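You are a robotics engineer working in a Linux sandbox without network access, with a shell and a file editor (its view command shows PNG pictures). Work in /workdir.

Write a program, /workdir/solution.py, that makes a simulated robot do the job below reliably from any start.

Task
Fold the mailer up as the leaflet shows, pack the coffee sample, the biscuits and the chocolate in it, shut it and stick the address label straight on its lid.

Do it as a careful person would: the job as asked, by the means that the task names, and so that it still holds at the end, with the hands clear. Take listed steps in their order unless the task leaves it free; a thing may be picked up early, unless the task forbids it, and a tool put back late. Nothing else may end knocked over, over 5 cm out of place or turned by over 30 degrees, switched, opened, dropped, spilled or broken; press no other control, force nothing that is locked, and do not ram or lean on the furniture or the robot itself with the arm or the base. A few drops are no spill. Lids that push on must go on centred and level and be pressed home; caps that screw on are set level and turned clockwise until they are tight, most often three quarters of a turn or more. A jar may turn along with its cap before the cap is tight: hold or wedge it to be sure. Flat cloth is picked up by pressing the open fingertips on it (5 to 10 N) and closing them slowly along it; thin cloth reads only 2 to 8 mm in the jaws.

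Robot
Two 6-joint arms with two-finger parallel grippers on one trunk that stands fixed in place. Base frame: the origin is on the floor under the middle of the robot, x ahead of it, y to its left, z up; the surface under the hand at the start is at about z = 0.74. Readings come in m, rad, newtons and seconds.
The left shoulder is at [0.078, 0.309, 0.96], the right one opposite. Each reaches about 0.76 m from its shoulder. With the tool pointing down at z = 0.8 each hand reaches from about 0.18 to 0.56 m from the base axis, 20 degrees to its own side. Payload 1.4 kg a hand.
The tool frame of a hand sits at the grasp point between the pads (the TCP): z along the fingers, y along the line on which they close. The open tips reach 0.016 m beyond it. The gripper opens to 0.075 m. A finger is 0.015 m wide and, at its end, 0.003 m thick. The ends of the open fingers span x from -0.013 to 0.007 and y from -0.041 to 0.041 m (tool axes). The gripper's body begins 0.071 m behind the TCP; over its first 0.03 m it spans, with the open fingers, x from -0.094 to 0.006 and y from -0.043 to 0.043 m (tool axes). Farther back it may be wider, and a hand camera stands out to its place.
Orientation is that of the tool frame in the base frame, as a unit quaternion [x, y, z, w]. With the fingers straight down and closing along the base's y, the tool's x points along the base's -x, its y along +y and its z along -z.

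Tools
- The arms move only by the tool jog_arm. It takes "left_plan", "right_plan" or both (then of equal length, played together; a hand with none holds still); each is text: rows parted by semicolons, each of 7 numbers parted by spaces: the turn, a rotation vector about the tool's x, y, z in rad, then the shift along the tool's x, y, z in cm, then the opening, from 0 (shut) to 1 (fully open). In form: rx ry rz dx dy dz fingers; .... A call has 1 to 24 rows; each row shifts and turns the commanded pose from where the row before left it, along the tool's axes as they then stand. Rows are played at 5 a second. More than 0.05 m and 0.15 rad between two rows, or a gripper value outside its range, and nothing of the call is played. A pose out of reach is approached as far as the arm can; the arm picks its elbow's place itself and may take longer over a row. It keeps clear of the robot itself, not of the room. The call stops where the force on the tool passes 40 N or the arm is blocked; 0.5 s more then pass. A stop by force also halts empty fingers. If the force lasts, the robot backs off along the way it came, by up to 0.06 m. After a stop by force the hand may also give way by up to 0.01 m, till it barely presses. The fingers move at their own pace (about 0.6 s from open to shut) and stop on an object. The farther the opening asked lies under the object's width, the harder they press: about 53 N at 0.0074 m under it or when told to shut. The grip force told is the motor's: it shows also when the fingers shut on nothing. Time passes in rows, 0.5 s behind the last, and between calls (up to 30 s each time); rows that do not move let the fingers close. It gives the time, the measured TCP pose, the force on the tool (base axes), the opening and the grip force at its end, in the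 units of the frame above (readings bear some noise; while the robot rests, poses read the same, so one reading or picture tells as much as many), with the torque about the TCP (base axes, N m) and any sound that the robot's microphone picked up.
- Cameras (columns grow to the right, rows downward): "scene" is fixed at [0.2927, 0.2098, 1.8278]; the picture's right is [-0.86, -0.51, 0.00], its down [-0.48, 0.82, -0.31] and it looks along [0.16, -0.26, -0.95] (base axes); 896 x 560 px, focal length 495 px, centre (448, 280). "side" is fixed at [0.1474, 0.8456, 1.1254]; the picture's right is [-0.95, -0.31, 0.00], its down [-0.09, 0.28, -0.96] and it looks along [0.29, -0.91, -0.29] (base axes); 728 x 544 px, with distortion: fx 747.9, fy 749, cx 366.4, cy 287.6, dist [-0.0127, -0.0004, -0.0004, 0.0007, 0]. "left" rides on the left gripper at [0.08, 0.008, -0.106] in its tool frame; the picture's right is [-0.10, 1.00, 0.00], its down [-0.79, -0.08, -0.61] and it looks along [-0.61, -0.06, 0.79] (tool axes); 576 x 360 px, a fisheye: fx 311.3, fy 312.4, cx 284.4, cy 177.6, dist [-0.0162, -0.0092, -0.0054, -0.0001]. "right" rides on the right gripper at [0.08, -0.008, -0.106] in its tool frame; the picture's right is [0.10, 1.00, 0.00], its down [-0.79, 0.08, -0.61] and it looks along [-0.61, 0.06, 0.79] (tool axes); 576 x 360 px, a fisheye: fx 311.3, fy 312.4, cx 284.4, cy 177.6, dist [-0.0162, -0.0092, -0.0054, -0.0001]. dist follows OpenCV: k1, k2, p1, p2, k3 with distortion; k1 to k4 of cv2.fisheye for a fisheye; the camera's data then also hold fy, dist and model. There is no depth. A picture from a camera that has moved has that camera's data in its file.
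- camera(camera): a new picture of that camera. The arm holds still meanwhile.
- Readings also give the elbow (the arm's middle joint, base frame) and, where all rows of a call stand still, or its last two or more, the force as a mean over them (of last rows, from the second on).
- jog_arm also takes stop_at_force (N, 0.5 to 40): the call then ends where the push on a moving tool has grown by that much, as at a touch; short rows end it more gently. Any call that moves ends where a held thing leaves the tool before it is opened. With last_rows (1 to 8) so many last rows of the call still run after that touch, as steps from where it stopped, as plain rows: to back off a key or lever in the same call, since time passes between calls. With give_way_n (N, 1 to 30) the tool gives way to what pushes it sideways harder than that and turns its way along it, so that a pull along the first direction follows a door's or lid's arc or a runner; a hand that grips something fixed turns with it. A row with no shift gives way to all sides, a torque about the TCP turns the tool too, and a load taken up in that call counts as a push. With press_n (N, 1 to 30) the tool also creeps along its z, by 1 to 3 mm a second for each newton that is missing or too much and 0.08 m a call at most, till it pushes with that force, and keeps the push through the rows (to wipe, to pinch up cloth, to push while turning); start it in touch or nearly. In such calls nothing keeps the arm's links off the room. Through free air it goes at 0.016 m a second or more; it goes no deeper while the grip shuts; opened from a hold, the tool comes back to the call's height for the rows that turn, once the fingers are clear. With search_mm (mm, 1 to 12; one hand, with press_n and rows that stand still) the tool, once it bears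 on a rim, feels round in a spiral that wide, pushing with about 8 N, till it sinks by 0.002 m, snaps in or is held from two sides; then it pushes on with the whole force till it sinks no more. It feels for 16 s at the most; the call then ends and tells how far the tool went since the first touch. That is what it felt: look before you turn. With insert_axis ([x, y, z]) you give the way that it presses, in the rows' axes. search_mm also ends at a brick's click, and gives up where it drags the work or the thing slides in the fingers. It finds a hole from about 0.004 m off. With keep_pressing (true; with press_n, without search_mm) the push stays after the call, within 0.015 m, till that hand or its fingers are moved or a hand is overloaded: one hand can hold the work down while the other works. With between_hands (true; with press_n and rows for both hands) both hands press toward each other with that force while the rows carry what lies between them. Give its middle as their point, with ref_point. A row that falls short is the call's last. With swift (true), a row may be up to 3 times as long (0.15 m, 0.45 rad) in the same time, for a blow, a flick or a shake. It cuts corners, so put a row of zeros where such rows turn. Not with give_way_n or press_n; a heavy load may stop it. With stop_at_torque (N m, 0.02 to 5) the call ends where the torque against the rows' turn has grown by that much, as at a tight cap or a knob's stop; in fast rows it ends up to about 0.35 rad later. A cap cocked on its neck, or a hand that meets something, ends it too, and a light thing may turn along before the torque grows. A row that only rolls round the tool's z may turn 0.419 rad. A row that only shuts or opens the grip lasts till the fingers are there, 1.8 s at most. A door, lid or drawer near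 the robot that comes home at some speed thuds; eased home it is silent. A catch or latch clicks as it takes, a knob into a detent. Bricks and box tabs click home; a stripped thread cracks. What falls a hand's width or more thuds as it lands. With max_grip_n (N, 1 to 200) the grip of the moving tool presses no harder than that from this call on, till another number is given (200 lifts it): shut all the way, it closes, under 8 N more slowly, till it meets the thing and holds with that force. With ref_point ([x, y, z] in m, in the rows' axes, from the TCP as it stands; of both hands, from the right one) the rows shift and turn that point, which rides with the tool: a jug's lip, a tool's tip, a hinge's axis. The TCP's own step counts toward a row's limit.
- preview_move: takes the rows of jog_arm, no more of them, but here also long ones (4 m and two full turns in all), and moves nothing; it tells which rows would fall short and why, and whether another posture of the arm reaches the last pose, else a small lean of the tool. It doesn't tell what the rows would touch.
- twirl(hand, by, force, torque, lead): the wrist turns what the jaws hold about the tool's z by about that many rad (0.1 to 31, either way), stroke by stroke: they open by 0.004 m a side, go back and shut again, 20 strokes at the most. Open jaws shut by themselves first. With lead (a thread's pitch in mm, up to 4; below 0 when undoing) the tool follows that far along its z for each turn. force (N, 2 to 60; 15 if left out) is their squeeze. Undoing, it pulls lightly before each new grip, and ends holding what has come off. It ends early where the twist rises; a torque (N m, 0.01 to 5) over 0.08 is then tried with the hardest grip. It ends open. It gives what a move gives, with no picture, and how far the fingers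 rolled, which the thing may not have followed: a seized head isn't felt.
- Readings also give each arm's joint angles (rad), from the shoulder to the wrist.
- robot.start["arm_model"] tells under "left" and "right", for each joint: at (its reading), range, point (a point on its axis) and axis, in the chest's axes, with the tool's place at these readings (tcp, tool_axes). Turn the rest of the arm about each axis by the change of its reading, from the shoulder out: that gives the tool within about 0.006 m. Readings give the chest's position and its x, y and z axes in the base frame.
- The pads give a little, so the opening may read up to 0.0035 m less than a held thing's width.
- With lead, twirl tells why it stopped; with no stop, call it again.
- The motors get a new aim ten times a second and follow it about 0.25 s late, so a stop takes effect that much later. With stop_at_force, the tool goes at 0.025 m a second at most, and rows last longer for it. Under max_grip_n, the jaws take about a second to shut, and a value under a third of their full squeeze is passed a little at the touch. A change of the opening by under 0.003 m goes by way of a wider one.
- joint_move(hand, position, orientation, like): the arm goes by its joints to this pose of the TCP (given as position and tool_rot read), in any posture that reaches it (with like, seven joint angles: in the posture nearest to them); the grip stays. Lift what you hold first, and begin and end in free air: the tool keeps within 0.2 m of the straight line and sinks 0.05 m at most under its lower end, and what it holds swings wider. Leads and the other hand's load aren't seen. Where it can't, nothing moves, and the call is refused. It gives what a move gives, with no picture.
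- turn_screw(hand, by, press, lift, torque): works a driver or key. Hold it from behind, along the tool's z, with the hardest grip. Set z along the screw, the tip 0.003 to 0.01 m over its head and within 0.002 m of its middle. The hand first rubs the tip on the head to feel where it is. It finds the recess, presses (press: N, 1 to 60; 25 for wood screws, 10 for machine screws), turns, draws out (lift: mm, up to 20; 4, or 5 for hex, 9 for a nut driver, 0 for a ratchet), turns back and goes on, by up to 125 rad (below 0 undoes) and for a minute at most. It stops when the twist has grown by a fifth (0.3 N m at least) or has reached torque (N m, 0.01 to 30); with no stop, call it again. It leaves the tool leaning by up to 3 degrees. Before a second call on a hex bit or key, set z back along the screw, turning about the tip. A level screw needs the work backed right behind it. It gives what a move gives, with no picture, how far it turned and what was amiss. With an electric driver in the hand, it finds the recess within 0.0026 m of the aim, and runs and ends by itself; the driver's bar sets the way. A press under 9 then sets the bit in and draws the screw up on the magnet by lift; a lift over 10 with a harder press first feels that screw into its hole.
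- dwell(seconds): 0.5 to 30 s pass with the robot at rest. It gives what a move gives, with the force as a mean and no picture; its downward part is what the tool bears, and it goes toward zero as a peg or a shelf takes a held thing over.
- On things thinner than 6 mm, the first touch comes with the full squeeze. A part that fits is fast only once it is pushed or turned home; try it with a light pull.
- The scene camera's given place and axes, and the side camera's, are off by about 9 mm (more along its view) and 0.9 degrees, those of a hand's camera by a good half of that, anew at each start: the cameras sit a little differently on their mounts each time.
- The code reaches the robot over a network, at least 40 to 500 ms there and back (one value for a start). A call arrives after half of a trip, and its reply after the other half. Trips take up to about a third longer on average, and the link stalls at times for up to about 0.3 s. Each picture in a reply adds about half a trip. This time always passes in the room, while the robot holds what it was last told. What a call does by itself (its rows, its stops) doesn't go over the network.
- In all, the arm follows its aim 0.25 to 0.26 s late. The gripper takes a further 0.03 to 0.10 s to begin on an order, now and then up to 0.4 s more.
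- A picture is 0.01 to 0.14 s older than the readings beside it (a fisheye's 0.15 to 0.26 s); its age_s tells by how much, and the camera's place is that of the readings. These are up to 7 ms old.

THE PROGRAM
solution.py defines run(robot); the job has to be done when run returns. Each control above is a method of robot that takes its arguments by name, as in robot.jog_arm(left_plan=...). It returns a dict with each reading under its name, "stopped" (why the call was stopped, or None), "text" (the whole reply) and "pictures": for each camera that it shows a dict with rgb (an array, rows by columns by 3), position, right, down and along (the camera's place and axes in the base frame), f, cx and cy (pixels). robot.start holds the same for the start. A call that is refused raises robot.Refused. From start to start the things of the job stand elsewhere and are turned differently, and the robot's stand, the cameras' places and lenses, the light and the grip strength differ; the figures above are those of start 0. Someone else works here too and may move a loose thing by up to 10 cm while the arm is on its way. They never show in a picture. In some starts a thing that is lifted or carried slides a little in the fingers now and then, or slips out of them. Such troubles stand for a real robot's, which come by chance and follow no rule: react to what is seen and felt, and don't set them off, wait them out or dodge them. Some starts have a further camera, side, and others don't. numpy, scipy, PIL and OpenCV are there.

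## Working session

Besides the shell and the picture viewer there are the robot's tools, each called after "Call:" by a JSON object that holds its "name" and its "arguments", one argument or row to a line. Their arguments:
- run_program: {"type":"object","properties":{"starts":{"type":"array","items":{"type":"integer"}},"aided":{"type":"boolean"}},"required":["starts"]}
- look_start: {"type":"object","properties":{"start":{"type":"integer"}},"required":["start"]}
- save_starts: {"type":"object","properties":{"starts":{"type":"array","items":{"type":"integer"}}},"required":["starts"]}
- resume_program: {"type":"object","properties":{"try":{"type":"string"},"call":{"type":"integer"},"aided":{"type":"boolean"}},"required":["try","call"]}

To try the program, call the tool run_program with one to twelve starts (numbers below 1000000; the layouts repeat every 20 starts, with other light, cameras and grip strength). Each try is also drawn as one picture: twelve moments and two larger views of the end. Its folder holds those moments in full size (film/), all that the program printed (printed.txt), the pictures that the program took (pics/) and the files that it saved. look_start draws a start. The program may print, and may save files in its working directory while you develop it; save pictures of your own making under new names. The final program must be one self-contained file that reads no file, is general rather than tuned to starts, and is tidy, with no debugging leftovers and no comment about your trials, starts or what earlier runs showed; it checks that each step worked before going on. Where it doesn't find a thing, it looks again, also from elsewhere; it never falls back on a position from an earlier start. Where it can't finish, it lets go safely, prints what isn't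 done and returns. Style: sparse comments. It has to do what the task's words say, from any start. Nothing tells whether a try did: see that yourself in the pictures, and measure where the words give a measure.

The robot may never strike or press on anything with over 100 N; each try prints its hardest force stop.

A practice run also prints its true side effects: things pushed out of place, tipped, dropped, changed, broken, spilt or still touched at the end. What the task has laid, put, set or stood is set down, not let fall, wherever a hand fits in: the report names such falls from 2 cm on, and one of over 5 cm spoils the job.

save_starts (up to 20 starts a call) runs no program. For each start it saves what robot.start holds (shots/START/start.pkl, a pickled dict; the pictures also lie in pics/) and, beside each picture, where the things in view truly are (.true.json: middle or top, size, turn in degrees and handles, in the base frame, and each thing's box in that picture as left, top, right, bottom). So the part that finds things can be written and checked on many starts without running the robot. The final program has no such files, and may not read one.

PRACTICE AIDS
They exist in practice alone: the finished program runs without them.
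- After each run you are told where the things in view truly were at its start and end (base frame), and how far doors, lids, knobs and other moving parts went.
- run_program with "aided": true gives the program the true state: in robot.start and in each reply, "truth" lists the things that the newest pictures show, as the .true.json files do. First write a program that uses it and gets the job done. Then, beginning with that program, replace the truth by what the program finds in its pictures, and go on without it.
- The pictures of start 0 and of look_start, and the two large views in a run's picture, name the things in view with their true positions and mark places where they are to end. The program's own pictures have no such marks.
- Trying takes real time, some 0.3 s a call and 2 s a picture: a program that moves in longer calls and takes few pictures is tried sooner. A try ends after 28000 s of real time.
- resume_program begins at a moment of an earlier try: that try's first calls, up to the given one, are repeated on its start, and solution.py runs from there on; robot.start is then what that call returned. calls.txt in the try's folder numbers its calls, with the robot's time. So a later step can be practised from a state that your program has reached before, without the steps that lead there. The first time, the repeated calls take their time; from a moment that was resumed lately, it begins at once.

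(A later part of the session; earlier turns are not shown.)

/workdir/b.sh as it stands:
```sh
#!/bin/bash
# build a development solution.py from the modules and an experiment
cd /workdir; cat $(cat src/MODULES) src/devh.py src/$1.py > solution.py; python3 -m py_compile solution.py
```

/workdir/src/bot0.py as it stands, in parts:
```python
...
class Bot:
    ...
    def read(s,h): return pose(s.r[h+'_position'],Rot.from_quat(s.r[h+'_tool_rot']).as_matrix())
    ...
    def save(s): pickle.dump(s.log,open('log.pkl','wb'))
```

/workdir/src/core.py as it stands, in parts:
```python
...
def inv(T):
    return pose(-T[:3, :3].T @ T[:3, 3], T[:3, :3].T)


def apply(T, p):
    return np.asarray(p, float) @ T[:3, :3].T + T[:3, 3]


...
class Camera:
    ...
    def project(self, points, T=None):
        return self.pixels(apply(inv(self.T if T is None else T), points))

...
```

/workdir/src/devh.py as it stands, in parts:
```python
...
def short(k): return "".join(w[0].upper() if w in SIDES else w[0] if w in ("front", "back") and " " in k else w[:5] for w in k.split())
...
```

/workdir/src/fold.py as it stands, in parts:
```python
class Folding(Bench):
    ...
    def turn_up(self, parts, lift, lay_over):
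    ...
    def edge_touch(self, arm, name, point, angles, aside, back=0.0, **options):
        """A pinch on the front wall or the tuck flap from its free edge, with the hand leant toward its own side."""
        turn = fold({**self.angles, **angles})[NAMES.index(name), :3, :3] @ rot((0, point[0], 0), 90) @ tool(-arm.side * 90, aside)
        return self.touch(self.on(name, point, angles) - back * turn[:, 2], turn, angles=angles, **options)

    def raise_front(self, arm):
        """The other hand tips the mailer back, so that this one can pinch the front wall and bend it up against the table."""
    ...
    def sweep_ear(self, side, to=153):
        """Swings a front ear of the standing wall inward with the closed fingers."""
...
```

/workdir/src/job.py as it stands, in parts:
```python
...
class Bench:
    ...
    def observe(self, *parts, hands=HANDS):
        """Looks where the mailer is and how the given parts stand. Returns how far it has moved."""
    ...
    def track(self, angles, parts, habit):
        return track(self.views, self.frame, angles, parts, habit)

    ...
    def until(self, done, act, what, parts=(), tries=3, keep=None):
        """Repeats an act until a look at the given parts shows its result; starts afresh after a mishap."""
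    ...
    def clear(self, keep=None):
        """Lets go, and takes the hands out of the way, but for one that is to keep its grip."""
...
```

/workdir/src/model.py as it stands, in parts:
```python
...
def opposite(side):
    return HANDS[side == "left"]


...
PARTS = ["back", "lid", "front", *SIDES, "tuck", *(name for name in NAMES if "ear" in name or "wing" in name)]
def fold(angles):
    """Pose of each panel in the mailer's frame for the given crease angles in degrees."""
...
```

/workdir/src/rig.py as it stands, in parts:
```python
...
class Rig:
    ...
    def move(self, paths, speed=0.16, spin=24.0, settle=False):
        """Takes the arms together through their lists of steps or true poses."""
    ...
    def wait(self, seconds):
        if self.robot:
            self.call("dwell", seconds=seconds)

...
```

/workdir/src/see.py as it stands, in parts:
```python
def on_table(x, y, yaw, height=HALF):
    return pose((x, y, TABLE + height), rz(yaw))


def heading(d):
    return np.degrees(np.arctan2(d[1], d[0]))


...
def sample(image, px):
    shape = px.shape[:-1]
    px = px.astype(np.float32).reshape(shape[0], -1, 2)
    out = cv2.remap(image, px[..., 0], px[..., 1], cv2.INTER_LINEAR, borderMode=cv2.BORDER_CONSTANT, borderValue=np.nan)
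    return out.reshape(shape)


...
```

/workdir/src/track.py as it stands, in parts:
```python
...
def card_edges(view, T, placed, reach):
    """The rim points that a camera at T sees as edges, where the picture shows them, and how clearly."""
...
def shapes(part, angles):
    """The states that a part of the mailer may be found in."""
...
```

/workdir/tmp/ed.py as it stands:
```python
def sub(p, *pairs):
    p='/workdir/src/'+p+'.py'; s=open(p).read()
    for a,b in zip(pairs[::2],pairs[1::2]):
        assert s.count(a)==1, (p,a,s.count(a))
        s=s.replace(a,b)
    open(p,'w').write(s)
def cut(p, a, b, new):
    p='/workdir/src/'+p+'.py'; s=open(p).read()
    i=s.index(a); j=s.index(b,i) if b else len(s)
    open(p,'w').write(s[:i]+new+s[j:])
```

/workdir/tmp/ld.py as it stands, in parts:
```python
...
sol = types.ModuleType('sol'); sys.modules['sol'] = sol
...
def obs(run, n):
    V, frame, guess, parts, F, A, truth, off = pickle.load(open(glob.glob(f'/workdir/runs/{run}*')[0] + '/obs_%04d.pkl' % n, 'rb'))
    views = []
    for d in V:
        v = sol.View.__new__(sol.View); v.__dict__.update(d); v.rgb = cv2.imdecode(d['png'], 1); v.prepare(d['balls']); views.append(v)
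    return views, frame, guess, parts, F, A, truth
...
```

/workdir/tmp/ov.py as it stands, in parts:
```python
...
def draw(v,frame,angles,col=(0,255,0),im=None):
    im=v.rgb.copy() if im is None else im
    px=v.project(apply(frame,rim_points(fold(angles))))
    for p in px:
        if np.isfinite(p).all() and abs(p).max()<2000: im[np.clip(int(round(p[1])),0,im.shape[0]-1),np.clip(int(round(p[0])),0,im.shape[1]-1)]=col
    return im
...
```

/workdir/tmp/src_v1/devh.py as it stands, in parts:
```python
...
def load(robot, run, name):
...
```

```bash
cd /workdir && python3 - <<'E'
import sys; sys.path.insert(0,'/workdir/tmp')
from ed import sub, cut
sub('track', '''    return [{part: a} for a in range(-56 * ("front ear" in part), 49 if part == "floor" else 113, 8)]
''','''    if "front ear" in part:
        return [{part: a} for a in range(-56, 17 if angles[part] < 20 else 113, 8)]
    return [{part: a} for a in range(0, 49 if part == "floor" else 113, 8)]
''')
sub('fold', '''        self.turn_up(["front", "floor", "back", *ears], lambda: self.raise_front(arm), lay_over)
        for name, side in zip(ears, (hand, opposite(hand))):
            self.until(lambda: self.angles[name] > 72, lambda: self.sweep_ear(side), f"the {name} is not folded in", [name, "front"])
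        self.clear()
        self.observe("floor", "back")
''','''        def sweep():
            for name, side in zip(ears, (hand, opposite(hand))):
                self.until(lambda: self.angles[name] > 72, lambda: self.sweep_ear(side), f"the {name} is not folded in", [name, "front"])
            self.clear()

        self.turn_up(["front", "floor", "back", *ears], lambda: self.raise_front(arm), lay_over)
        self.until(lambda: all(self.angles[name] > 65 for name in ears), sweep, "the front ears are not folded in", ["floor", "back", *ears], tries=2)
''',
'''        self.rig.move({arm: steps[:-4]}, speed=0.07, spin=30)
        self.rig.wait(0.5)
        self.rig.move({arm: steps[-4:]}, speed=0.1, spin=30)
        self.angles[name] = 88.0
''','''        self.angles[name] = 88.0
        self.rig.move({arm: steps[:-4]}, speed=0.07, spin=30)
        self.rig.wait(0.5)
        self.rig.move({arm: steps[-4:]}, speed=0.1, spin=30)
''')
sub('job', '''        return [part for part in PARTS if (bool(self.stowed) if "wing" in part else part.split()[0] not in self.locked)]
''','''        fast = [part for part in PARTS if "ear" in part and self.angles[part] > 72]
        return [part for part in PARTS if (bool(self.stowed) if "wing" in part else part not in fast and part.split()[0] not in self.locked)]
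''')
E
./b.sh x2; cat tmp/ld.py; cat tmp/ov.py; ls runs | tail -50 | tr '\n' ' '
```

```text
import sys, pickle, os, types, glob, numpy as np
os.environ['OMP_NUM_THREADS']='1'; os.chdir('/workdir/tmp')
sol = types.ModuleType('sol'); sys.modules['sol'] = sol
exec(compile(open(os.environ.get('SOL', '/workdir/solution.py')).read(), 'solution.py', 'exec'), sol.__dict__)
sol.note = lambda *a: print(*[("%.2f" % x if isinstance(x, float) else x) for x in a], flush=True)
globals().update({k: v for k, v in sol.__dict__.items() if not k.startswith('__')})
def ck(run, name):
    job = pickle.load(open(glob.glob(f'/workdir/runs/{run}*')[0] + f'/ck_{name}.pkl', 'rb'))[1]
    return job
def obs(run, n):
    V, frame, guess, parts, F, A, truth, off = pickle.load(open(glob.glob(f'/workdir/runs/{run}*')[0] + '/obs_%04d.pkl' % n, 'rb'))
    views = []
    for d in V:
        v = sol.View.__new__(sol.View); v.__dict__.update(d); v.rgb = cv2.imdecode(d['png'], 1); v.prepare(d['balls']); views.append(v)
    return views, frame, guess, parts, F, A, truth
def steps_of(job, arm, steps):
    F = inv(job.frame)
    for s in steps:
        T = F @ s.pose; r = arm.as_read(s.pose); C = F @ arm.true(arm.bent(r, np.array(s.push, float)) @ r)
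        print('tip', apply(T, TIP) * 1e3, 'cmd', apply(C, TIP) * 1e3, 'z', T[:3, 2] * 100, 'y', T[:3, 1] * 100, 'q', np.degrees(arm.chain.ik(r)[0]).round())
from ld import *
from PIL import Image
def draw(v,frame,angles,col=(0,255,0),im=None):
    im=v.rgb.copy() if im is None else im
    px=v.project(apply(frame,rim_points(fold(angles))))
    for p in px:
        if np.isfinite(p).all() and abs(p).max()<2000: im[np.clip(int(round(p[1])),0,im.shape[0]-1),np.clip(int(round(p[0])),0,im.shape[1]-1)]=col
    return im
def tile(v,frame,im):
    if v.hand is None:
        c=v.project(frame[None,:3,3])[0].astype(int); im=np.pad(im,((200,200),(200,200),(0,0)))[c[1]+110:c[1]+290,c[0]+56:c[0]+344]
    return cv2.resize(im,(640,400),interpolation=cv2.INTER_LINEAR)
if __name__=='__main__':
    rows=[]
    for a in sys.argv[1:]:
        run,n=a.split(':'); views, frame, guess, parts, F, A, truth = obs(run,int(n))
        fr,ang,agree,seen=track(views,frame,guess,parts,0)
        print(a,{short(k):round(ang[k]) for p in parts for k in shapes(p,guess)[0]},{short(k):v for k,v in A.items()})
        row=[tile(v,fr,draw(v,fr,ang)) for v in views]; row+=[0*row[0]]*(3-len(row)); rows.append(np.hstack(row))
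    Image.fromarray(np.vstack(rows)).save('m.png')
080_start37 080_start38 082_start21 082_start22 082_start23 082_start24 082_start26 082_start27 082_start29 082_start31 082_start33 082_start35 082_start37 082_start38 084_start20 084_start22 084_start25 084_start28 084_start30 084_start31 084_start32 084_start34 084_start35 084_start36 084_start38 084_start39 085_start40 085_start42 085_start45 085_start47 085_start48 085_start51 085_start52 085_start53 085_start54 085_start56 085_start58 085_start59 086_start40 086_start42 086_start43 086_start45 086_start46 086_start47 086_start49 086_start50 086_start51 086_start56 086_start58 086_start59 
```

```bash
cd /workdir && sed -i 's/if "ear" in part and self.angles\[part\] > 72\]/if "front ear" in part and self.angles[part] > 72]/' src/job.py && ./b.sh x2 && cd tmp && cat > t1.py <<'E'
from ld import *
import re
runs=sorted(glob.glob('/workdir/runs/08[245]_start*'))[int(sys.argv[1])::2]
for r in runs:
    t=open(r+'/dbg.txt').read()
    m=re.search(r'\[(\d+)\] CHECKPOINT fold_front',t)
    if not m: continue
    try: views, frame, guess, parts, F, A, truth = obs(os.path.basename(r),int(m[1]))
    except Exception as e: print(r,e); continue
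    ears=['left front ear','right front ear']
    fr,ang,agree,seen=track(views,frame,guess,['floor','back',*ears],0)
    print(os.path.basename(r),[(round(ang[k]),A.get(k)) for k in ears],agree,seen)
E
(python3 t1.py 0 > o0.txt & python3 t1.py 1 > o1.txt; wait); cat o0.txt o1.txt; python3 ov.py 085_start54:957 085_start54:1161
```

```text
/workdir/runs/082_start21 [Errno 2] No such file or directory: '/workdir/runs/082_start21/obs_0465.pkl'
/workdir/runs/082_start23 [Errno 2] No such file or directory: '/workdir/runs/082_start23/obs_0476.pkl'
/workdir/runs/082_start26 [Errno 2] No such file or directory: '/workdir/runs/082_start26/obs_0448.pkl'
/workdir/runs/082_start29 [Errno 2] No such file or directory: '/workdir/runs/082_start29/obs_0437.pkl'
/workdir/runs/082_start33 [Errno 2] No such file or directory: '/workdir/runs/082_start33/obs_0455.pkl'
084_start20 [(86, None), (88, 87.8)] 1165 1407
084_start25 [(84, None), (81, 84.2)] 1148 1257
084_start30 [(86, None), (85, 84.1)] 1199 1313
084_start32 [(90, None), (84, 84.2)] 990 1183
084_start35 [(84, None), (92, 91.4)] 1212 1371
084_start38 [(85, None), (86, 85.1)] 1177 1350
085_start40 [(84, None), (87, 86.0)] 1159 1301
085_start45 [(90, None), (85, 85.4)] 1221 1344
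085_start48 [(-43, None), (87, 85.5)] 1163 1288
085_start52 [(87, None), (77, 80.5)] 984 1131
085_start54 [(86, None), (85, 86.3)] 1052 1214
085_start58 [(84, None), (86, 85.8)] 1174 1331
/workdir/runs/082_start22 [Errno 2] No such file or directory: '/workdir/runs/082_start22/obs_0445.pkl'
/workdir/runs/082_start24 [Errno 2] No such file or directory: '/workdir/runs/082_start24/obs_0472.pkl'
/workdir/runs/082_start27 [Errno 2] No such file or directory: '/workdir/runs/082_start27/obs_0446.pkl'
/workdir/runs/082_start31 [Errno 2] No such file or directory: '/workdir/runs/082_start31/obs_0489.pkl'
/workdir/runs/082_start38 [Errno 2] No such file or directory: '/workdir/runs/082_start38/obs_0529.pkl'
084_start22 [(88, None), (90, 89.2)] 1186 1323
084_start28 [(86, None), (88, 87.5)] 1132 1276
084_start31 [(88, 89.0), (85, 83.4)] 1077 1205
084_start34 [(90, None), (87, 85.7)] 1112 1239
084_start36 [(88, None), (87, 86.1)] 1124 1248
084_start39 [(89, None), (81, 81.5)] 1054 1206
085_start42 [(83, None), (90, 89.9)] 1146 1273
085_start47 [(86, None), (0, 84.6)] 1069 1252
085_start51 [(87, None), (84, 82.7)] 1044 1222
085_start53 [(88, None), (90, 87.9)] 1076 1240
085_start56 [(86, None), (87, 84.9)] 1120 1244
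085_start59 [(88, None), (85, 84.9)] 995 1155
085_start54:957 {} {'tuck': -0.0, 'Rwing': 0.2, 'lid': -0.3, 'Rtop': 83.3, 'Lwing': 1.0, 'Rbear': 89.6, 'back': 83.6, 'Rinner': 96.1, 'Router': 89.6, 'Rfear': 89.5}
085_start54:1161 {} {'tuck': 62.7, 'lid': 17.2, 'Lwing': 98.2, 'Rwing': 93.3, 'Ltop': 80.1, 'Rtop': 83.1, 'back': 83.5, 'Lbear': 89.7, 'Rbear': 89.8, 'Linner': 99.3}
```

View /workdir/tmp/m.png

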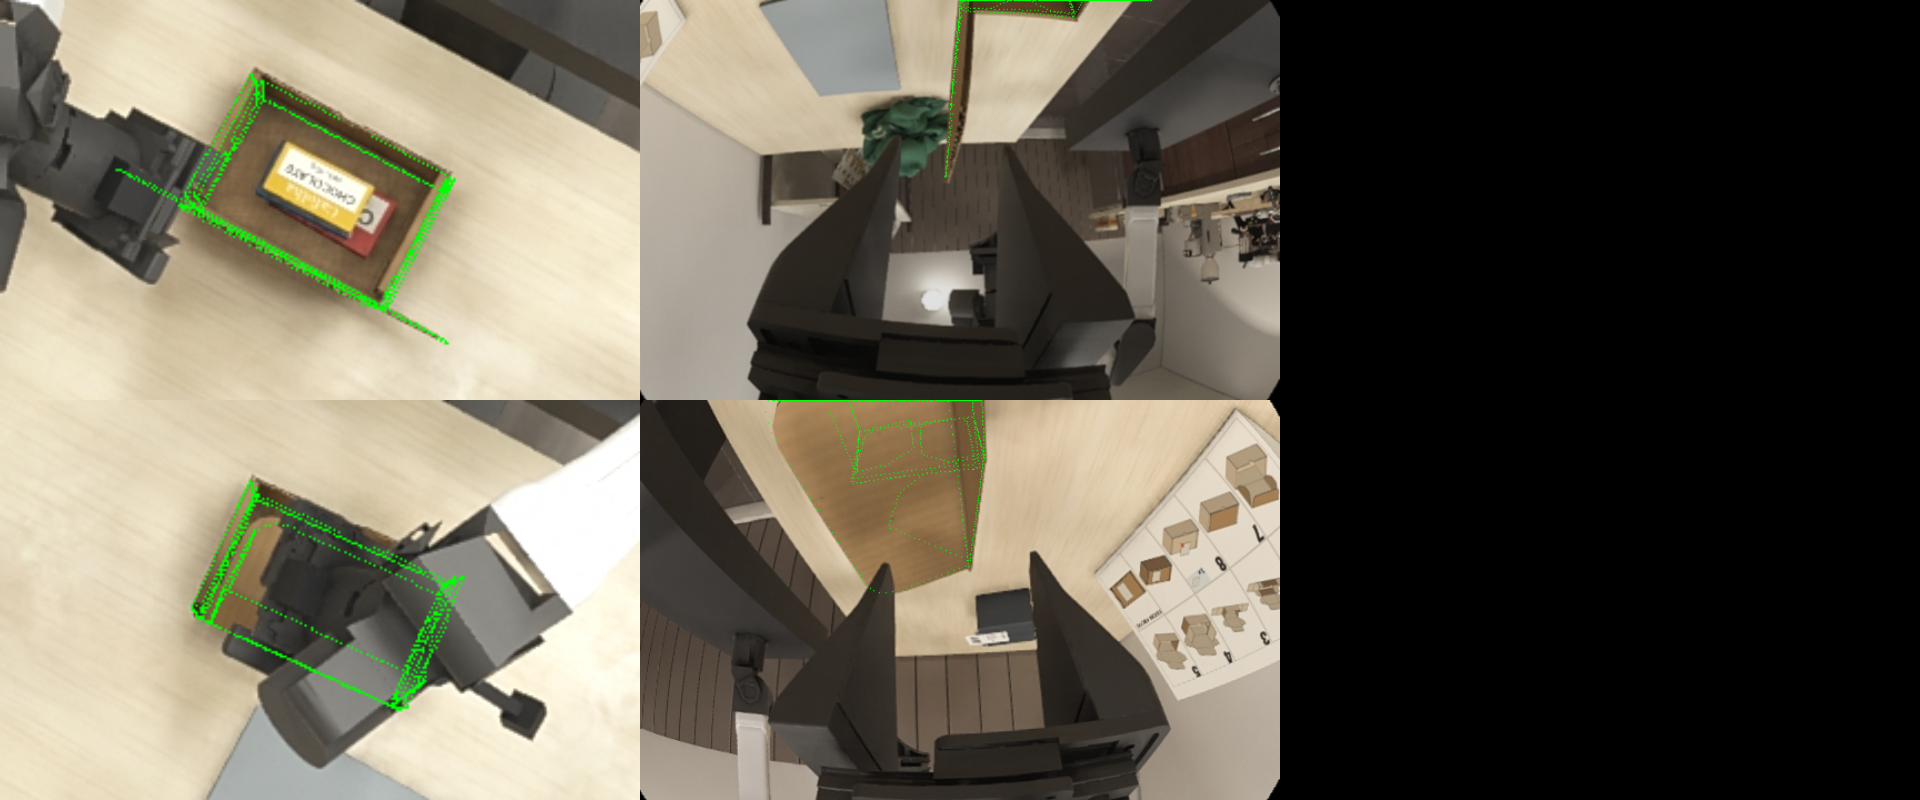

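```bash
cd /workdir && python3 - <<'E'
import sys; sys.path.insert(0,'/workdir/tmp')
from ed import sub, cut
cut('fold', '        def sweep():\n', '    def edge_touch(', '''        self.turn_up(["front", "floor", "back", *ears], lambda: self.raise_front(arm), lay_over)
        for name, side in zip(ears, (hand, opposite(hand))):
            self.until(lambda: self.angles[name] > 72, lambda: self.sweep_ear(side), f"the {name} is not folded in", [name, "front"])
        self.clear()
        self.observe("floor", "back")

''')
E
grep -n -A22 "def fold_front" src/fold.py; ./b.sh x2; cd tmp; cat > t2.py <<'E'
from ov import *
rows=[]
for a in ['085_start54:957','085_start54:1101','085_start40:0']:
    run,n=a.split(':')
    if n=='0':
        fs=sorted(glob.glob(f'/workdir/runs/{run}/obs_*'));n=[f[-8:-4] for f in fs if int(f[-8:-4])>900][0]
    views, frame, guess, parts, F, A, truth = obs(run,int(n)); v=views[0]
    c=v.project(F[None,:3,3])[0].astype(int)
    cr=lambda im: cv2.resize(im[c[1]-60:c[1]+70,c[0]-80:c[0]+80],None,fx=4,fy=4,interpolation=cv2.INTER_NEAREST)
    b=cv2.applyColorMap((np.clip(np.nan_to_num(v.brown,nan=-.2)+.2,0,1.2)/1.2*255).astype(np.uint8),cv2.COLORMAP_JET)[...,::-1]
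    rows.append(np.hstack([cr(v.rgb),cr(draw(v,F,{**guess,**A})),cr(b)]))
    for vv in (0.0,):
        px=v.project(apply(F,[(0,y,0.07) for y in np.arange(0.06,0.125,0.002)]))
        print(a,(sample(v.brown,px)*100).round().tolist()); print((sample(v.light,px)*100).round().tolist())
Image.fromarray(np.vstack(rows)).save('m.png')
E
python3 t2.py | sed 's/\.0//g'
```

```text
134:    def fold_front(self, place, hand):
135-        self.bring(place)
136-        arm, s, ears = self.rig.arms[hand], SIDES[hand], [f"{side} front ear" for side in (hand, opposite(hand))]
137-        spots = [(0.034, -s * v, 0.028) for v in (0.04, 0.05, 0.03)]
138-
139-        def lay_over():
140-            self.fold_over(arm, "front", vec(-0.059, s * 0.05, 0), vec(-1, 0, 0), 0.053, 0.07, spots, 3.0, 18, 3.0, 35, (s * 90, -s * 15))
141-            self.angles.update(dict.fromkeys(ears, -42.0))
142-
143-        self.turn_up(["front", "floor", "back", *ears], lambda: self.raise_front(arm), lay_over)
144-        for name, side in zip(ears, (hand, opposite(hand))):
145-            self.until(lambda: self.angles[name] > 72, lambda: self.sweep_ear(side), f"the {name} is not folded in", [name, "front"])
146-        self.clear()
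147-        self.observe("floor", "back")
148-
149-    def edge_touch(self, arm, name, point, angles, aside, back=0.0, **options):
150-        """A pinch on the front wall or the tuck flap from its free edge, with the hand leant toward its own side."""
151-        turn = fold({**self.angles, **angles})[NAMES.index(name), :3, :3] @ rot((0, point[0], 0), 90) @ tool(-arm.side * 90, aside)
152-        return self.touch(self.on(name, point, angles) - back * turn[:, 2], turn, angles=angles, **options)
153-
154-    def raise_front(self, arm):
155-        """The other hand tips the mailer back, so that this one can pinch the front wall and bend it up against the table."""
156-        other = self.rig.other(arm)
085_start54:957 [10, nan, nan, nan, nan, nan, nan, nan, nan, nan, nan, nan, nan, nan, nan, nan, nan, nan, 13, 8, 7, 7, 7, 6, 6, 6, 5, 5, 4, 4, 3, 3, 2]
[-24, -58, -77, -100, -119, -117, -108, -105, -107, -111, -111, -109, -97, -64, -41, -39, -43, -44, -35, -30, -30, -29, -27, -25, -23, -21, -18, -16, -14, -13, -11, -10, -8]
085_start54:1101 [nan, nan, nan, nan, nan, nan, nan, nan, nan, nan, nan, nan, nan, nan, nan, nan, nan, nan, nan, nan, nan, nan, nan, nan, nan, nan, nan, nan, nan, nan, nan, nan, nan]
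[nan, nan, nan, nan, nan, nan, nan, nan, nan, nan, nan, nan, nan, nan, nan, nan, nan, nan, nan, nan, nan, nan, nan, nan, nan, nan, nan, nan, nan, nan, nan, nan, nan]
085_start40:0 [nan, nan, nan, nan, nan, nan, nan, nan, nan, 26, 27, 29, 29, 27, 26, 26, 29, 35, 40, 41, 41, 40, 38, 34, 25, 9, 3, 2, 2, 2, 3, 2, 2]
[-91, -99, -114, -111, -93, -84, -81, -78, -76, -73, -72, -68, -60, -47, -37, -34, -41, -57, -69, -73, -75, -78, -81, -84, -79, -54, -40, -34, -31, -29, -28, -26, -22]
```

View /workdir/tmp/m.png

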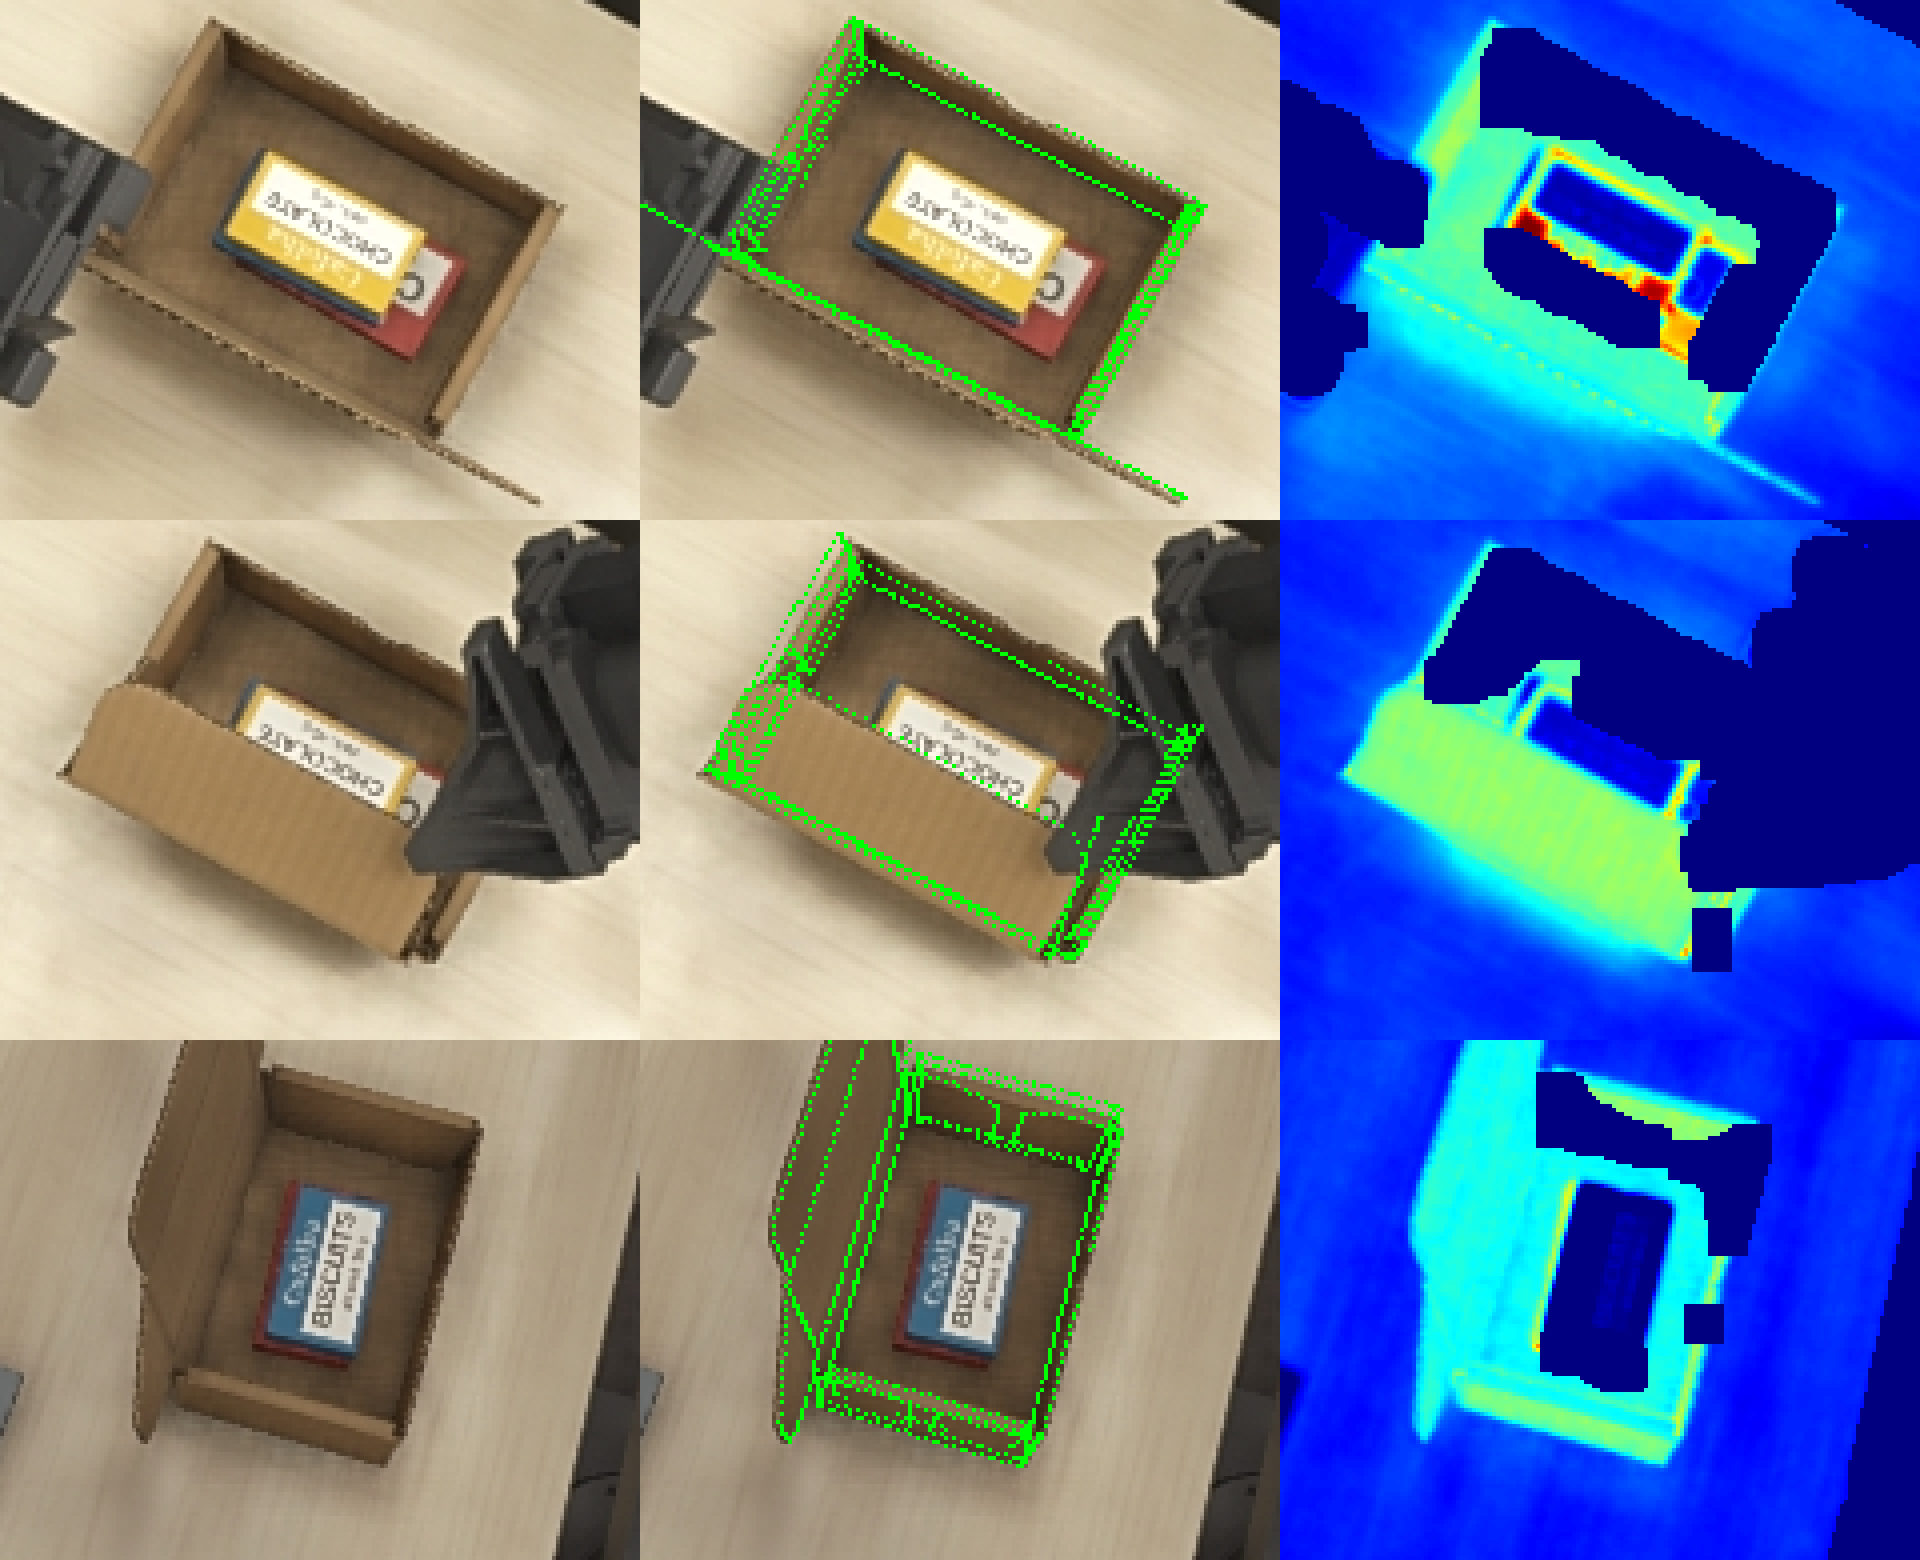

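```bash
cd /workdir && grep -n -A14 "def look" src/rig.py; python3 - <<'E'
import sys; sys.path.insert(0,'/workdir/tmp')
from ed import sub, cut
sub('see','''        dark = cv2.morphologyEx((self.light < -0.95).astype(np.uint8), cv2.MORPH_OPEN, np.ones((4, 4), np.uint8))
''','''        dark = (self.light < -0.95) & (self.red + self.yellow < DARKB[bool(self.hand)])
        dark = cv2.morphologyEx(dark.astype(np.uint8), cv2.MORPH_OPEN, np.ones((4, 4), np.uint8))
''', 'def on_table(', 'DARKB = [0.1, 9]\ndef on_table(')
E
./b.sh x2; cd tmp; sed -i "s/v.prepare(d\['balls'\])/v.prepare(d['balls'], d.get('covers', ()))/" ld.py; cat > t3.py <<'E'
from ld import *
import re
out=[]
for r in sorted(glob.glob('/workdir/runs/085_start*'))[int(sys.argv[1])::2]:
    t=open(r+'/dbg.txt').read(); m=re.search(r'\[(\d+)\] CHECKPOINT fold_front',t)
    ns=[int(f[-8:-4]) for f in sorted(glob.glob(r+'/obs_*'))]; ns=[n for n in ns if n>int(m[1])][:48]
    if '53' in r[-2:]: ns=ns[:10]
    for n in ns[::1 if r.endswith('54') else 3]:
        row=[]
        for B in ([9,9],[0.1,9],[0.1,0.2]):
            sol.DARKB[:]=B
            views, frame, guess, parts, F, A, truth = obs(os.path.basename(r),n)
            if F is None or truth['mailer']['tilt']>1 or len(parts)>5: break
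            fr,ang,agree,seen=track(views,frame,guess,parts,0)
            e=inv(F)@fr; names=[k for p in parts for k in shapes(p,guess)[0] if k in A]
            row.append([e[0,3]*1e3,e[1,3]*1e3,heading(e[:3,0]),agree,seen,max([abs(ang[k]-A[k]) for k in names]+[0])])
        if row: out.append((r[-2:],n,np.array(row)))
pickle.dump(out,open(f'o{sys.argv[1]}.pkl','wb'))
E
cat > t4.py <<'E'
import pickle,numpy as np
np.set_printoptions(suppress=True,precision=1,linewidth=200)
out=pickle.load(open('o0.pkl','rb'))+pickle.load(open('o1.pkl','rb'))
for r in sorted({o[0] for o in out}):
    a=np.array([o[2] for o in out if o[0]==r]); print(r,len(a),*[f"| mean {a[:,k,:3].mean(0)} sd {a[:,k,:3].std(0)} ratio {np.min(a[:,k,3]/a[:,k,4]):.2f}" for k in range(a.shape[1])])
a=np.array([o[2] for o in out]); print('rms',np.sqrt((a[:,:,[0,1,2,5]]**2).mean(0)).round(2).tolist())
for r,n,row in out:
    if np.abs(row[1:,:2]).max()>4.5 or row[:,5].max()>8: print(r,n,*row)
E
(python3 t3.py 0 & python3 t3.py 1; wait); python3 t4.py
```

```text
239:    def look(self, arm=None):
240-        """A picture from a hand or the scene camera, placed where the camera truly is."""
241-        name = arm.name if arm else "scene"
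242-        view = View(self.call("camera", camera=name)["pictures"][name])
243-        view.told, view.hand = view.T, arm and arm.name
244-        if arm:
245-            view.q, view.tool, view.width = arm.q, arm.read, arm.width
246-        view.T, balls = self.placed(view), []
247-        for each in self.arms.values():
248-            _, _, centres, radii = arm_balls(each, each.read, each.width)
249-            balls.append(np.c_[apply(each.error(each.q), centres), radii])
250-        view.prepare(np.concatenate(balls), self.covers)
251-        return view
252-
253-    def placed(self, view, cal=None):
40 15 | mean [-0.4  1.4  0.7] sd [2.9 4.3 0.7] ratio 0.62 | mean [-0.4  2.2  0.4] sd [2.9 5.  1. ] ratio 0.56 | mean [ 0.4 -0.1  0.6] sd [0.8 5.  0.4] ratio 0.55
42 15 | mean [-0.1  2.3  0.3] sd [1.8 3.5 0.5] ratio 0.68 | mean [0.4 0.7 0.5] sd [1.5 3.5 0.4] ratio 0.68 | mean [0.5 0.8 0.5] sd [1.3 3.3 0.4] ratio 0.66
45 16 | mean [ 1.6 -0.5 -0.9] sd [1.8 1.2 0.5] ratio 0.69 | mean [ 1.5 -1.1 -1. ] sd [0.7 1.7 0.5] ratio 0.75 | mean [ 1.6 -0.9 -0.9] sd [0.7 1.2 0.5] ratio 0.73
47 16 | mean [-0.6 -0.7 -0.3] sd [1.4 0.8 0.4] ratio 0.59 | mean [-0.3  0.6 -0.4] sd [1.3 3.6 0.5] ratio 0.68 | mean [-0.2  0.5 -0.4] sd [1.2 3.4 0.4] ratio 0.67
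48 16 | mean [ 1.3  0.  -0.4] sd [3.4 2.1 0.4] ratio 0.59 | mean [ 1.8 -0.1 -0.4] sd [1.1 2.1 0.4] ratio 0.65 | mean [ 1.9 -0.6 -0.3] sd [1.1 0.5 0.4] ratio 0.67
51 16 | mean [ 1.1 -0.1 -0.2] sd [1.9 1.4 0.4] ratio 0.63 | mean [ 1.1  0.3 -0.2] sd [1.5 1.8 0.4] ratio 0.64 | mean [ 1.3  0.  -0.3] sd [1.4 1.5 0.4] ratio 0.68
52 13 | mean [2.4 0.1 0.1] sd [2.  0.7 0.3] ratio 0.57 | mean [2.1 0.4 0.1] sd [1.5 1.8 0.3] ratio 0.56 | mean [2.1 0.5 0. ] sd [1.5 1.8 0.3] ratio 0.60
53 4 | mean [-0.6  0.2 -0. ] sd [0.6 0.4 0.5] ratio 0.77 | mean [-0.2  0.1  0. ] sd [0.4 0.5 0.4] ratio 0.79 | mean [-0.1  0.2  0. ] sd [0.5 0.4 0.4] ratio 0.79
54 45 | mean [ 4.3  1.7 -0.3] sd [2.2 2.9 0.5] ratio 0.45 | mean [ 3.5  0.7 -0.2] sd [2.7 2.5 0.5] ratio 0.53 | mean [ 3.5  0.9 -0.3] sd [2.6 2.7 0.5] ratio 0.52
56 16 | mean [ 1.   1.1 -0.1] sd [2.2 0.4 0.5] ratio 0.63 | mean [ 1.2  1.  -0.1] sd [0.7 0.5 0.4] ratio 0.63 | mean [ 1.5  1.  -0.1] sd [0.8 0.5 0.3] ratio 0.72
58 16 | mean [ 1.7  0.4 -0.2] sd [0.5 0.7 0.3] ratio 0.76 | mean [ 1.6  0.2 -0.3] sd [0.3 0.4 0.3] ratio 0.82 | mean [ 1.6  0.2 -0.3] sd [0.3 0.4 0.2] ratio 0.81
59 16 | mean [ 0.1  1.7 -1. ] sd [1.2 2.2 1. ] ratio 0.53 | mean [ 0.7  1.4 -0.9] sd [1.2 2.2 1.3] ratio 0.49 | mean [ 0.6  1.4 -1. ] sd [0.8 2.  0.9] ratio 0.48
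rms [[3.07, 2.62, 0.72, 7.52], [2.65, 2.72, 0.76, 2.91], [2.54, 2.57, 0.67, 2.57]]
40 565 [-10.2  -1.3   0.9 398.  641.    1. ] [-10.   -1.3   0.9 399.  660.    1. ] [ -0.6  -1.6  -0.  491.  756.    0.9]
40 1010 [  1.1   4.9   1.4 167.  177.    0. ] [  1.3  10.8   0.9 245.  266.    0. ] [  1.4  10.9   0.8 298.  325.    0. ]
40 1067 [ -3.8   5.    0.4 171.  257.    0. ] [  0.7   8.   -3.1 195.  348.    0. ] [  0.7  10.5  -0.  197.  357.    0. ]
40 1164 [  0.1  11.    0.3 316.  438.    6. ] [ -4.5  11.1  -0.  383.  539.    7.9] [ -1.1  -7.3   0.4 545.  666.   11.9]
40 1356 [  0.1  10.9   0.3 485.  620.    0. ] [  0.1  10.9   0.3 485.  620.    0. ] [ -0.2  -8.5   1.1 566.  703.    0. ]
45 1210 [  1.9  -1.2  -0.7 313.  373.    4.4] [  1.7  -6.7  -0.6 444.  520.    4.4] [  2.1  -3.9  -0.8 641.  756.    4.3]
45 1300 [  6.3   0.2  -1.2 384.  504.   99.2] [  2.3  -1.   -1.3 657.  786.    8.8] [   2.5   -1.1   -1.2  806.  1029.     3.7]
48 1470 [ -1.9   7.8   0.1 378.  510.   20.4] [  0.7   7.8   0.  413.  513.   13.4] [  1.1  -0.3  -0.3 505.  666.    1.3]
52 1107 [  6.5   1.5  -0.  393.  683.    0. ] [  5.2   6.2   0.2 502.  837.    0. ] [  5.2   6.2   0.2 502.  837.    0. ]
54 512 [   2.5   -0.7   -0.3  639.  1055.    12.2] [   2.5   -0.7   -0.2  693.  1149.    12.1] [   2.5   -0.7   -0.2  723.  1175.    12.1]
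54 544 [ -5.    0.1   1.2 401.  626.    2.1] [ -5.1   1.4   1.2 449.  704.    1. ] [ -5.1   1.3   1.1 489.  747.    1.1]
54 670 [  3.9   2.7  -0.3 341.  484.    0. ] [  4.1   6.3  -0.1 371.  526.    0. ] [  4.1   6.3  -0.1 371.  526.    0. ]
54 701 [  3.9   6.3  -0.5 537.  747.    2.4] [  4.    7.2  -0.4 630.  871.    2.4] [  3.9   7.3  -0.5 674.  917.    2.3]
54 916 [  4.6   0.3  -0.  202.  330.    0. ] [  4.7  -0.3  -0.1 253.  375.    0. ] [  4.7  -0.3  -0.1 253.  375.    0. ]
54 957 [  5.8   6.3   0.7 156.  350.    0. ] [  4.9   0.1   0.6 310.  518.    0. ] [  4.2  -0.   -0.3 359.  561.    0. ]
54 995 [  4.5   0.6  -0.5 329.  431.    6.4] [  2.9  -0.6  -0.7 383.  557.    8.6] [  3.3  -0.5  -0.6 540.  784.    4.8]
54 1027 [  5.    3.5  -1.1 258.  327.    0. ] [  4.3   0.7  -0.2 253.  428.    0. ] [ -1.    6.4  -1.1 274.  500.    0. ]
54 1038 [  5.3   1.7  -0.9 202.  236.    2.9] [ -1.8   6.2  -0.5 215.  313.    5.1] [  2.    6.2  -1.1 339.  496.    3.5]
54 1078 [  4.8   4.3  -1.4 248.  399.    0. ] [ -2.3   1.4   0.9 287.  539.    0. ] [  0.1   6.7  -1.5 280.  541.    0. ]
54 1112 [  3.3   2.5  -1.9 133.  172.    0. ] [ -2.8   7.    1.1 133.  203.    0. ] [ -2.8   7.    1.1 133.  203.    0. ]
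54 1152 [  6.1  -1.1  -0.3 601.  735.    3.6] [  2.9  -1.   -0.2 568.  796.    2.2] [   5.8   -1.1   -0.3  917.  1191.     3. ]
54 1161 [  7.    5.6  -0.1 150.  163.    0. ] [  6.4   5.7  -0.1 222.  262.    0. ] [  6.4   5.7  -0.1 222.  262.    0. ]
54 1204 [  6.3   6.7  -0.4 532.  747.    5. ] [  6.3   6.7  -0.4 532.  747.    5. ] [   6.4    6.6   -0.4  867.  1072.     4. ]
54 1208 [  6.   -1.5  -0.4 492.  656.    0. ] [  6.   -1.5  -0.4 492.  656.    0. ] [  6.   -1.5  -0.5 667.  843.    0. ]
54 1210 [  5.8  -1.5  -0.4 497.  655.    3.5] [  5.8  -1.5  -0.4 497.  655.    3.5] [  5.8  -1.5  -0.6 670.  845.    3.1]
54 1225 [  6.1  -1.8  -0.5 367.  444.    0. ] [  6.1  -1.8  -0.5 367.  444.    0. ] [  6.1  -1.8  -0.5 367.  444.    0. ]
54 1263 [  7.5  -1.3  -0.  531.  686.    3.9] [  7.2  -1.3  -0.2 560.  729.    3.7] [   6.6   -1.2    0.   888.  1077.     4.1]
54 1267 [  7.4  -1.3   0.4 492.  648.    0. ] [  7.3  -1.3   0.3 520.  712.    0. ] [  7.2  -1.3  -0.  689.  893.    0. ]
54 1269 [  7.1  -1.3   0.4 493.  648.    2.9] [  6.7  -1.3   0.2 527.  712.    2.8] [  6.6  -1.3  -0.1 703.  892.    2.6]
54 1278 [  6.8  -1.6  -0.  499.  600.    0. ] [  6.6  -1.7  -0.2 524.  640.    0. ] [  6.7  -1.8  -0.2 628.  770.    0. ]
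54 1280 [  6.6  -1.6  -0.  500.  599.    4.1] [  6.5  -1.7  -0.2 527.  640.    3.8] [  6.5  -1.8  -0.2 632.  772.    3.7]
54 1293 [  6.8  -1.8  -0.  338.  394.    0. ] [  6.6  -1.8  -0.2 368.  441.    0. ] [  6.6  -1.8  -0.2 368.  441.    0. ]
42 721 [  1.1   5.    0.3 381.  483.    0. ] [  1.5   5.    0.2 426.  575.    0. ] [  1.6   5.    0.2 562.  725.    0. ]
42 877 [ -0.8   6.2   0.5 392.  486.    0. ] [ -0.4   6.2   0.5 437.  593.    0. ] [ -0.3   6.2   0.6 546.  720.    0. ]
42 962 [ -1.5   5.6  -1.2 182.  267.    5.1] [  0.    0.1   1.  289.  368.    9.8] [ -0.2  -0.1   0.8 449.  538.    3.8]
42 1001 [ -2.    5.4   1.1 297.  387.    3.6] [  0.6   6.2   0.9 395.  503.    4.4] [  1.2   5.9   1.  584.  755.    5.4]
42 1062 [  2.2   6.7   0.2 215.  304.    0. ] [  1.6   6.5   0.2 302.  444.    0. ] [  1.3   6.5   0.5 336.  512.    0. ]
42 1317 [  0.7  -4.6   0.3 606.  753.    0. ] [  0.7  -4.6   0.3 606.  753.    0. ] [  0.9  -4.3   0.3 814.  967.    0. ]
47 1101 [ -0.5  -1.6   0.1 161.  253.    1.8] [  0.3  10.4  -0.9 251.  314.    1. ] [  0.2  10.1  -0.6 430.  523.    0.8]
47 1152 [ -1.6  -1.1  -0.8 204.  272.    2.1] [  0.5   9.6  -1.6 266.  361.    8.7] [  0.2   8.6  -1.4 498.  623.   12.6]
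47 1266 [ -5.2   0.1  -0.5 449.  582.    0. ] [ -4.8   0.2  -0.6 590.  745.    0. ] [  -4.5    0.3   -0.5  804.  1033.     0. ]
51 560 [ -0.3  -1.4  -0.  442.  702.    9.3] [  0.7  -1.3  -0.4 477.  747.    9.6] [  0.9  -1.5  -0.4 582.  857.    8.7]
51 982 [  4.6  -0.8   0.6 233.  270.    0. ] [  4.5  -0.9   0.6 257.  298.    0. ] [  4.5  -0.9   0.6 257.  298.    0. ]
51 1030 [  4.9  -0.8   0.5 231.  250.    0. ] [  4.8  -0.9   0.5 248.  280.    0. ] [  4.8  -0.9   0.5 248.  280.    0. ]
51 1283 [ -0.    4.9  -0.6 348.  466.    0. ] [ -0.2   4.9  -0.6 507.  635.    0. ] [ -0.2  -0.3  -0.5 577.  782.    0. ]
53 681 [ -1.3   0.   -0.7 479.  616.   11.4] [ -0.3   0.1  -0.4 580.  734.   10.8] [ -0.2   0.1  -0.4 600.  759.   10.3]
59 508 [ -1.5  -0.8  -0.5 520.  676.   10.2] [ -0.4  -0.8  -0.6 580.  752.   10.2] [ -0.3  -0.9  -0.6 675.  863.   10.2]
59 1044 [ -1.2   5.4  -0.5 257.  280.    1.2] [ -0.6   6.2  -0.5 342.  395.    1. ] [  0.1   6.3  -1.  414.  486.    1.3]
59 1191 [  1.    6.7  -0.8 345.  401.   13.1] [  1.4   6.7  -0.8 449.  512.   12.7] [  1.2   5.2  -0.7 562.  671.    6.5]
```

```bash
cd /workdir/tmp; cat > t2.py <<'E'
from ov import *
rows=[]; sol.DARKB[:]=[0.1,0.2]
for a in sys.argv[1:]:
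    run,n=a.split(':')
    views, frame, guess, parts, F, A, truth = obs('085_start'+run,int(n)); v=views[0]
    fr,ang,agree,seen=track(views,frame,guess,parts,0)
    print(a,'prior',(inv(F)@frame)[:2,3]*1e3,'fit',(inv(F)@fr)[:2,3]*1e3,{short(k):(round(ang[k]),A.get(k)) for k in ang})
    c=v.project(F[None,:3,3])[0].astype(int); Z=4
    cr=lambda im: cv2.resize(im[c[1]-60:c[1]+70,c[0]-80:c[0]+80],None,fx=Z,fy=Z,interpolation=cv2.INTER_CUBIC)
    b=cv2.applyColorMap((np.clip(np.nan_to_num(v.brown,nan=-.2)+.2,0,.8)/.8*255).astype(np.uint8),cv2.COLORMAP_JET)[...,::-1]
    tiles=[]
    for T in (fr,F):
        im=cr(v.rgb).copy(); k,local,nn,target,strength,miss=card_edges(v,inv(T)@v.T,fold(ang),3)
        for t,n_,s,m in zip(target,nn,strength,miss):
            f=lambda p: tuple(((p-(c[0]-80,c[1]-60)+.5)*Z).astype(int).tolist())
            cv2.circle(im,f(t-m*n_),1,(0,255,0) if s>1 else (255,0,0),-1)
            if s>1: cv2.circle(im,f(t),1,(0,0,255),-1)
        tiles.append(im)
    rows.append(np.hstack(tiles+[cr(b)]))
Image.fromarray(np.vstack(rows)).save('m.png')
E
python3 t2.py 40:1356 47:1101 54:1204
```

```text
40:1356 prior [-0.1 -1.4] fit [-0.2 -8.5] {'floor': (0, None), 'front': (90, 91.1), 'back': (90, 89.4), 'lid': (92, 92.9), 'tuck': (87, 86.7), 'Lfear': (90, 89.5), 'Lbear': (90, 89.5), 'Louter': (80, 89.7), 'Ltop': (82, 80.1), 'Linner': (99, 99.3), 'Lwing': (96, 96.9), 'Rfear': (90, None), 'Rbear': (90, None), 'Router': (83, None), 'Rtop': (82, None), 'Rinner': (99, None), 'Rwing': (91, None)}
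47:1101 prior [-1.1  0.4] fit [ 0.2 10.1] {'floor': (1, None), 'front': (85, None), 'back': (85, 83.8), 'lid': (-2, -1.7), 'tuck': (4, 3.9), 'Lfear': (90, None), 'Lbear': (90, 89.5), 'Louter': (88, 89.6), 'Ltop': (82, 87.2), 'Linner': (101, 92.2), 'Lwing': (92, 95.2), 'Rfear': (90, None), 'Rbear': (90, None), 'Router': (82, None), 'Rtop': (82, 83.9), 'Rinner': (99, None), 'Rwing': (0, 0.1)}
54:1204 prior [0.6 3. ] fit [6.4 6.6] {'floor': (0, None), 'front': (97, None), 'back': (86, None), 'lid': (54, 56.5), 'tuck': (51, 54.9), 'Lfear': (90, 89.5), 'Lbear': (90, 89.7), 'Louter': (90, 89.7), 'Ltop': (83, 80.0), 'Linner': (100, 99.3), 'Lwing': (97, 98.1), 'Rfear': (90, None), 'Rbear': (90, None), 'Router': (84, None), 'Rtop': (86, None), 'Rinner': (100, None), 'Rwing': (92, None)}
```

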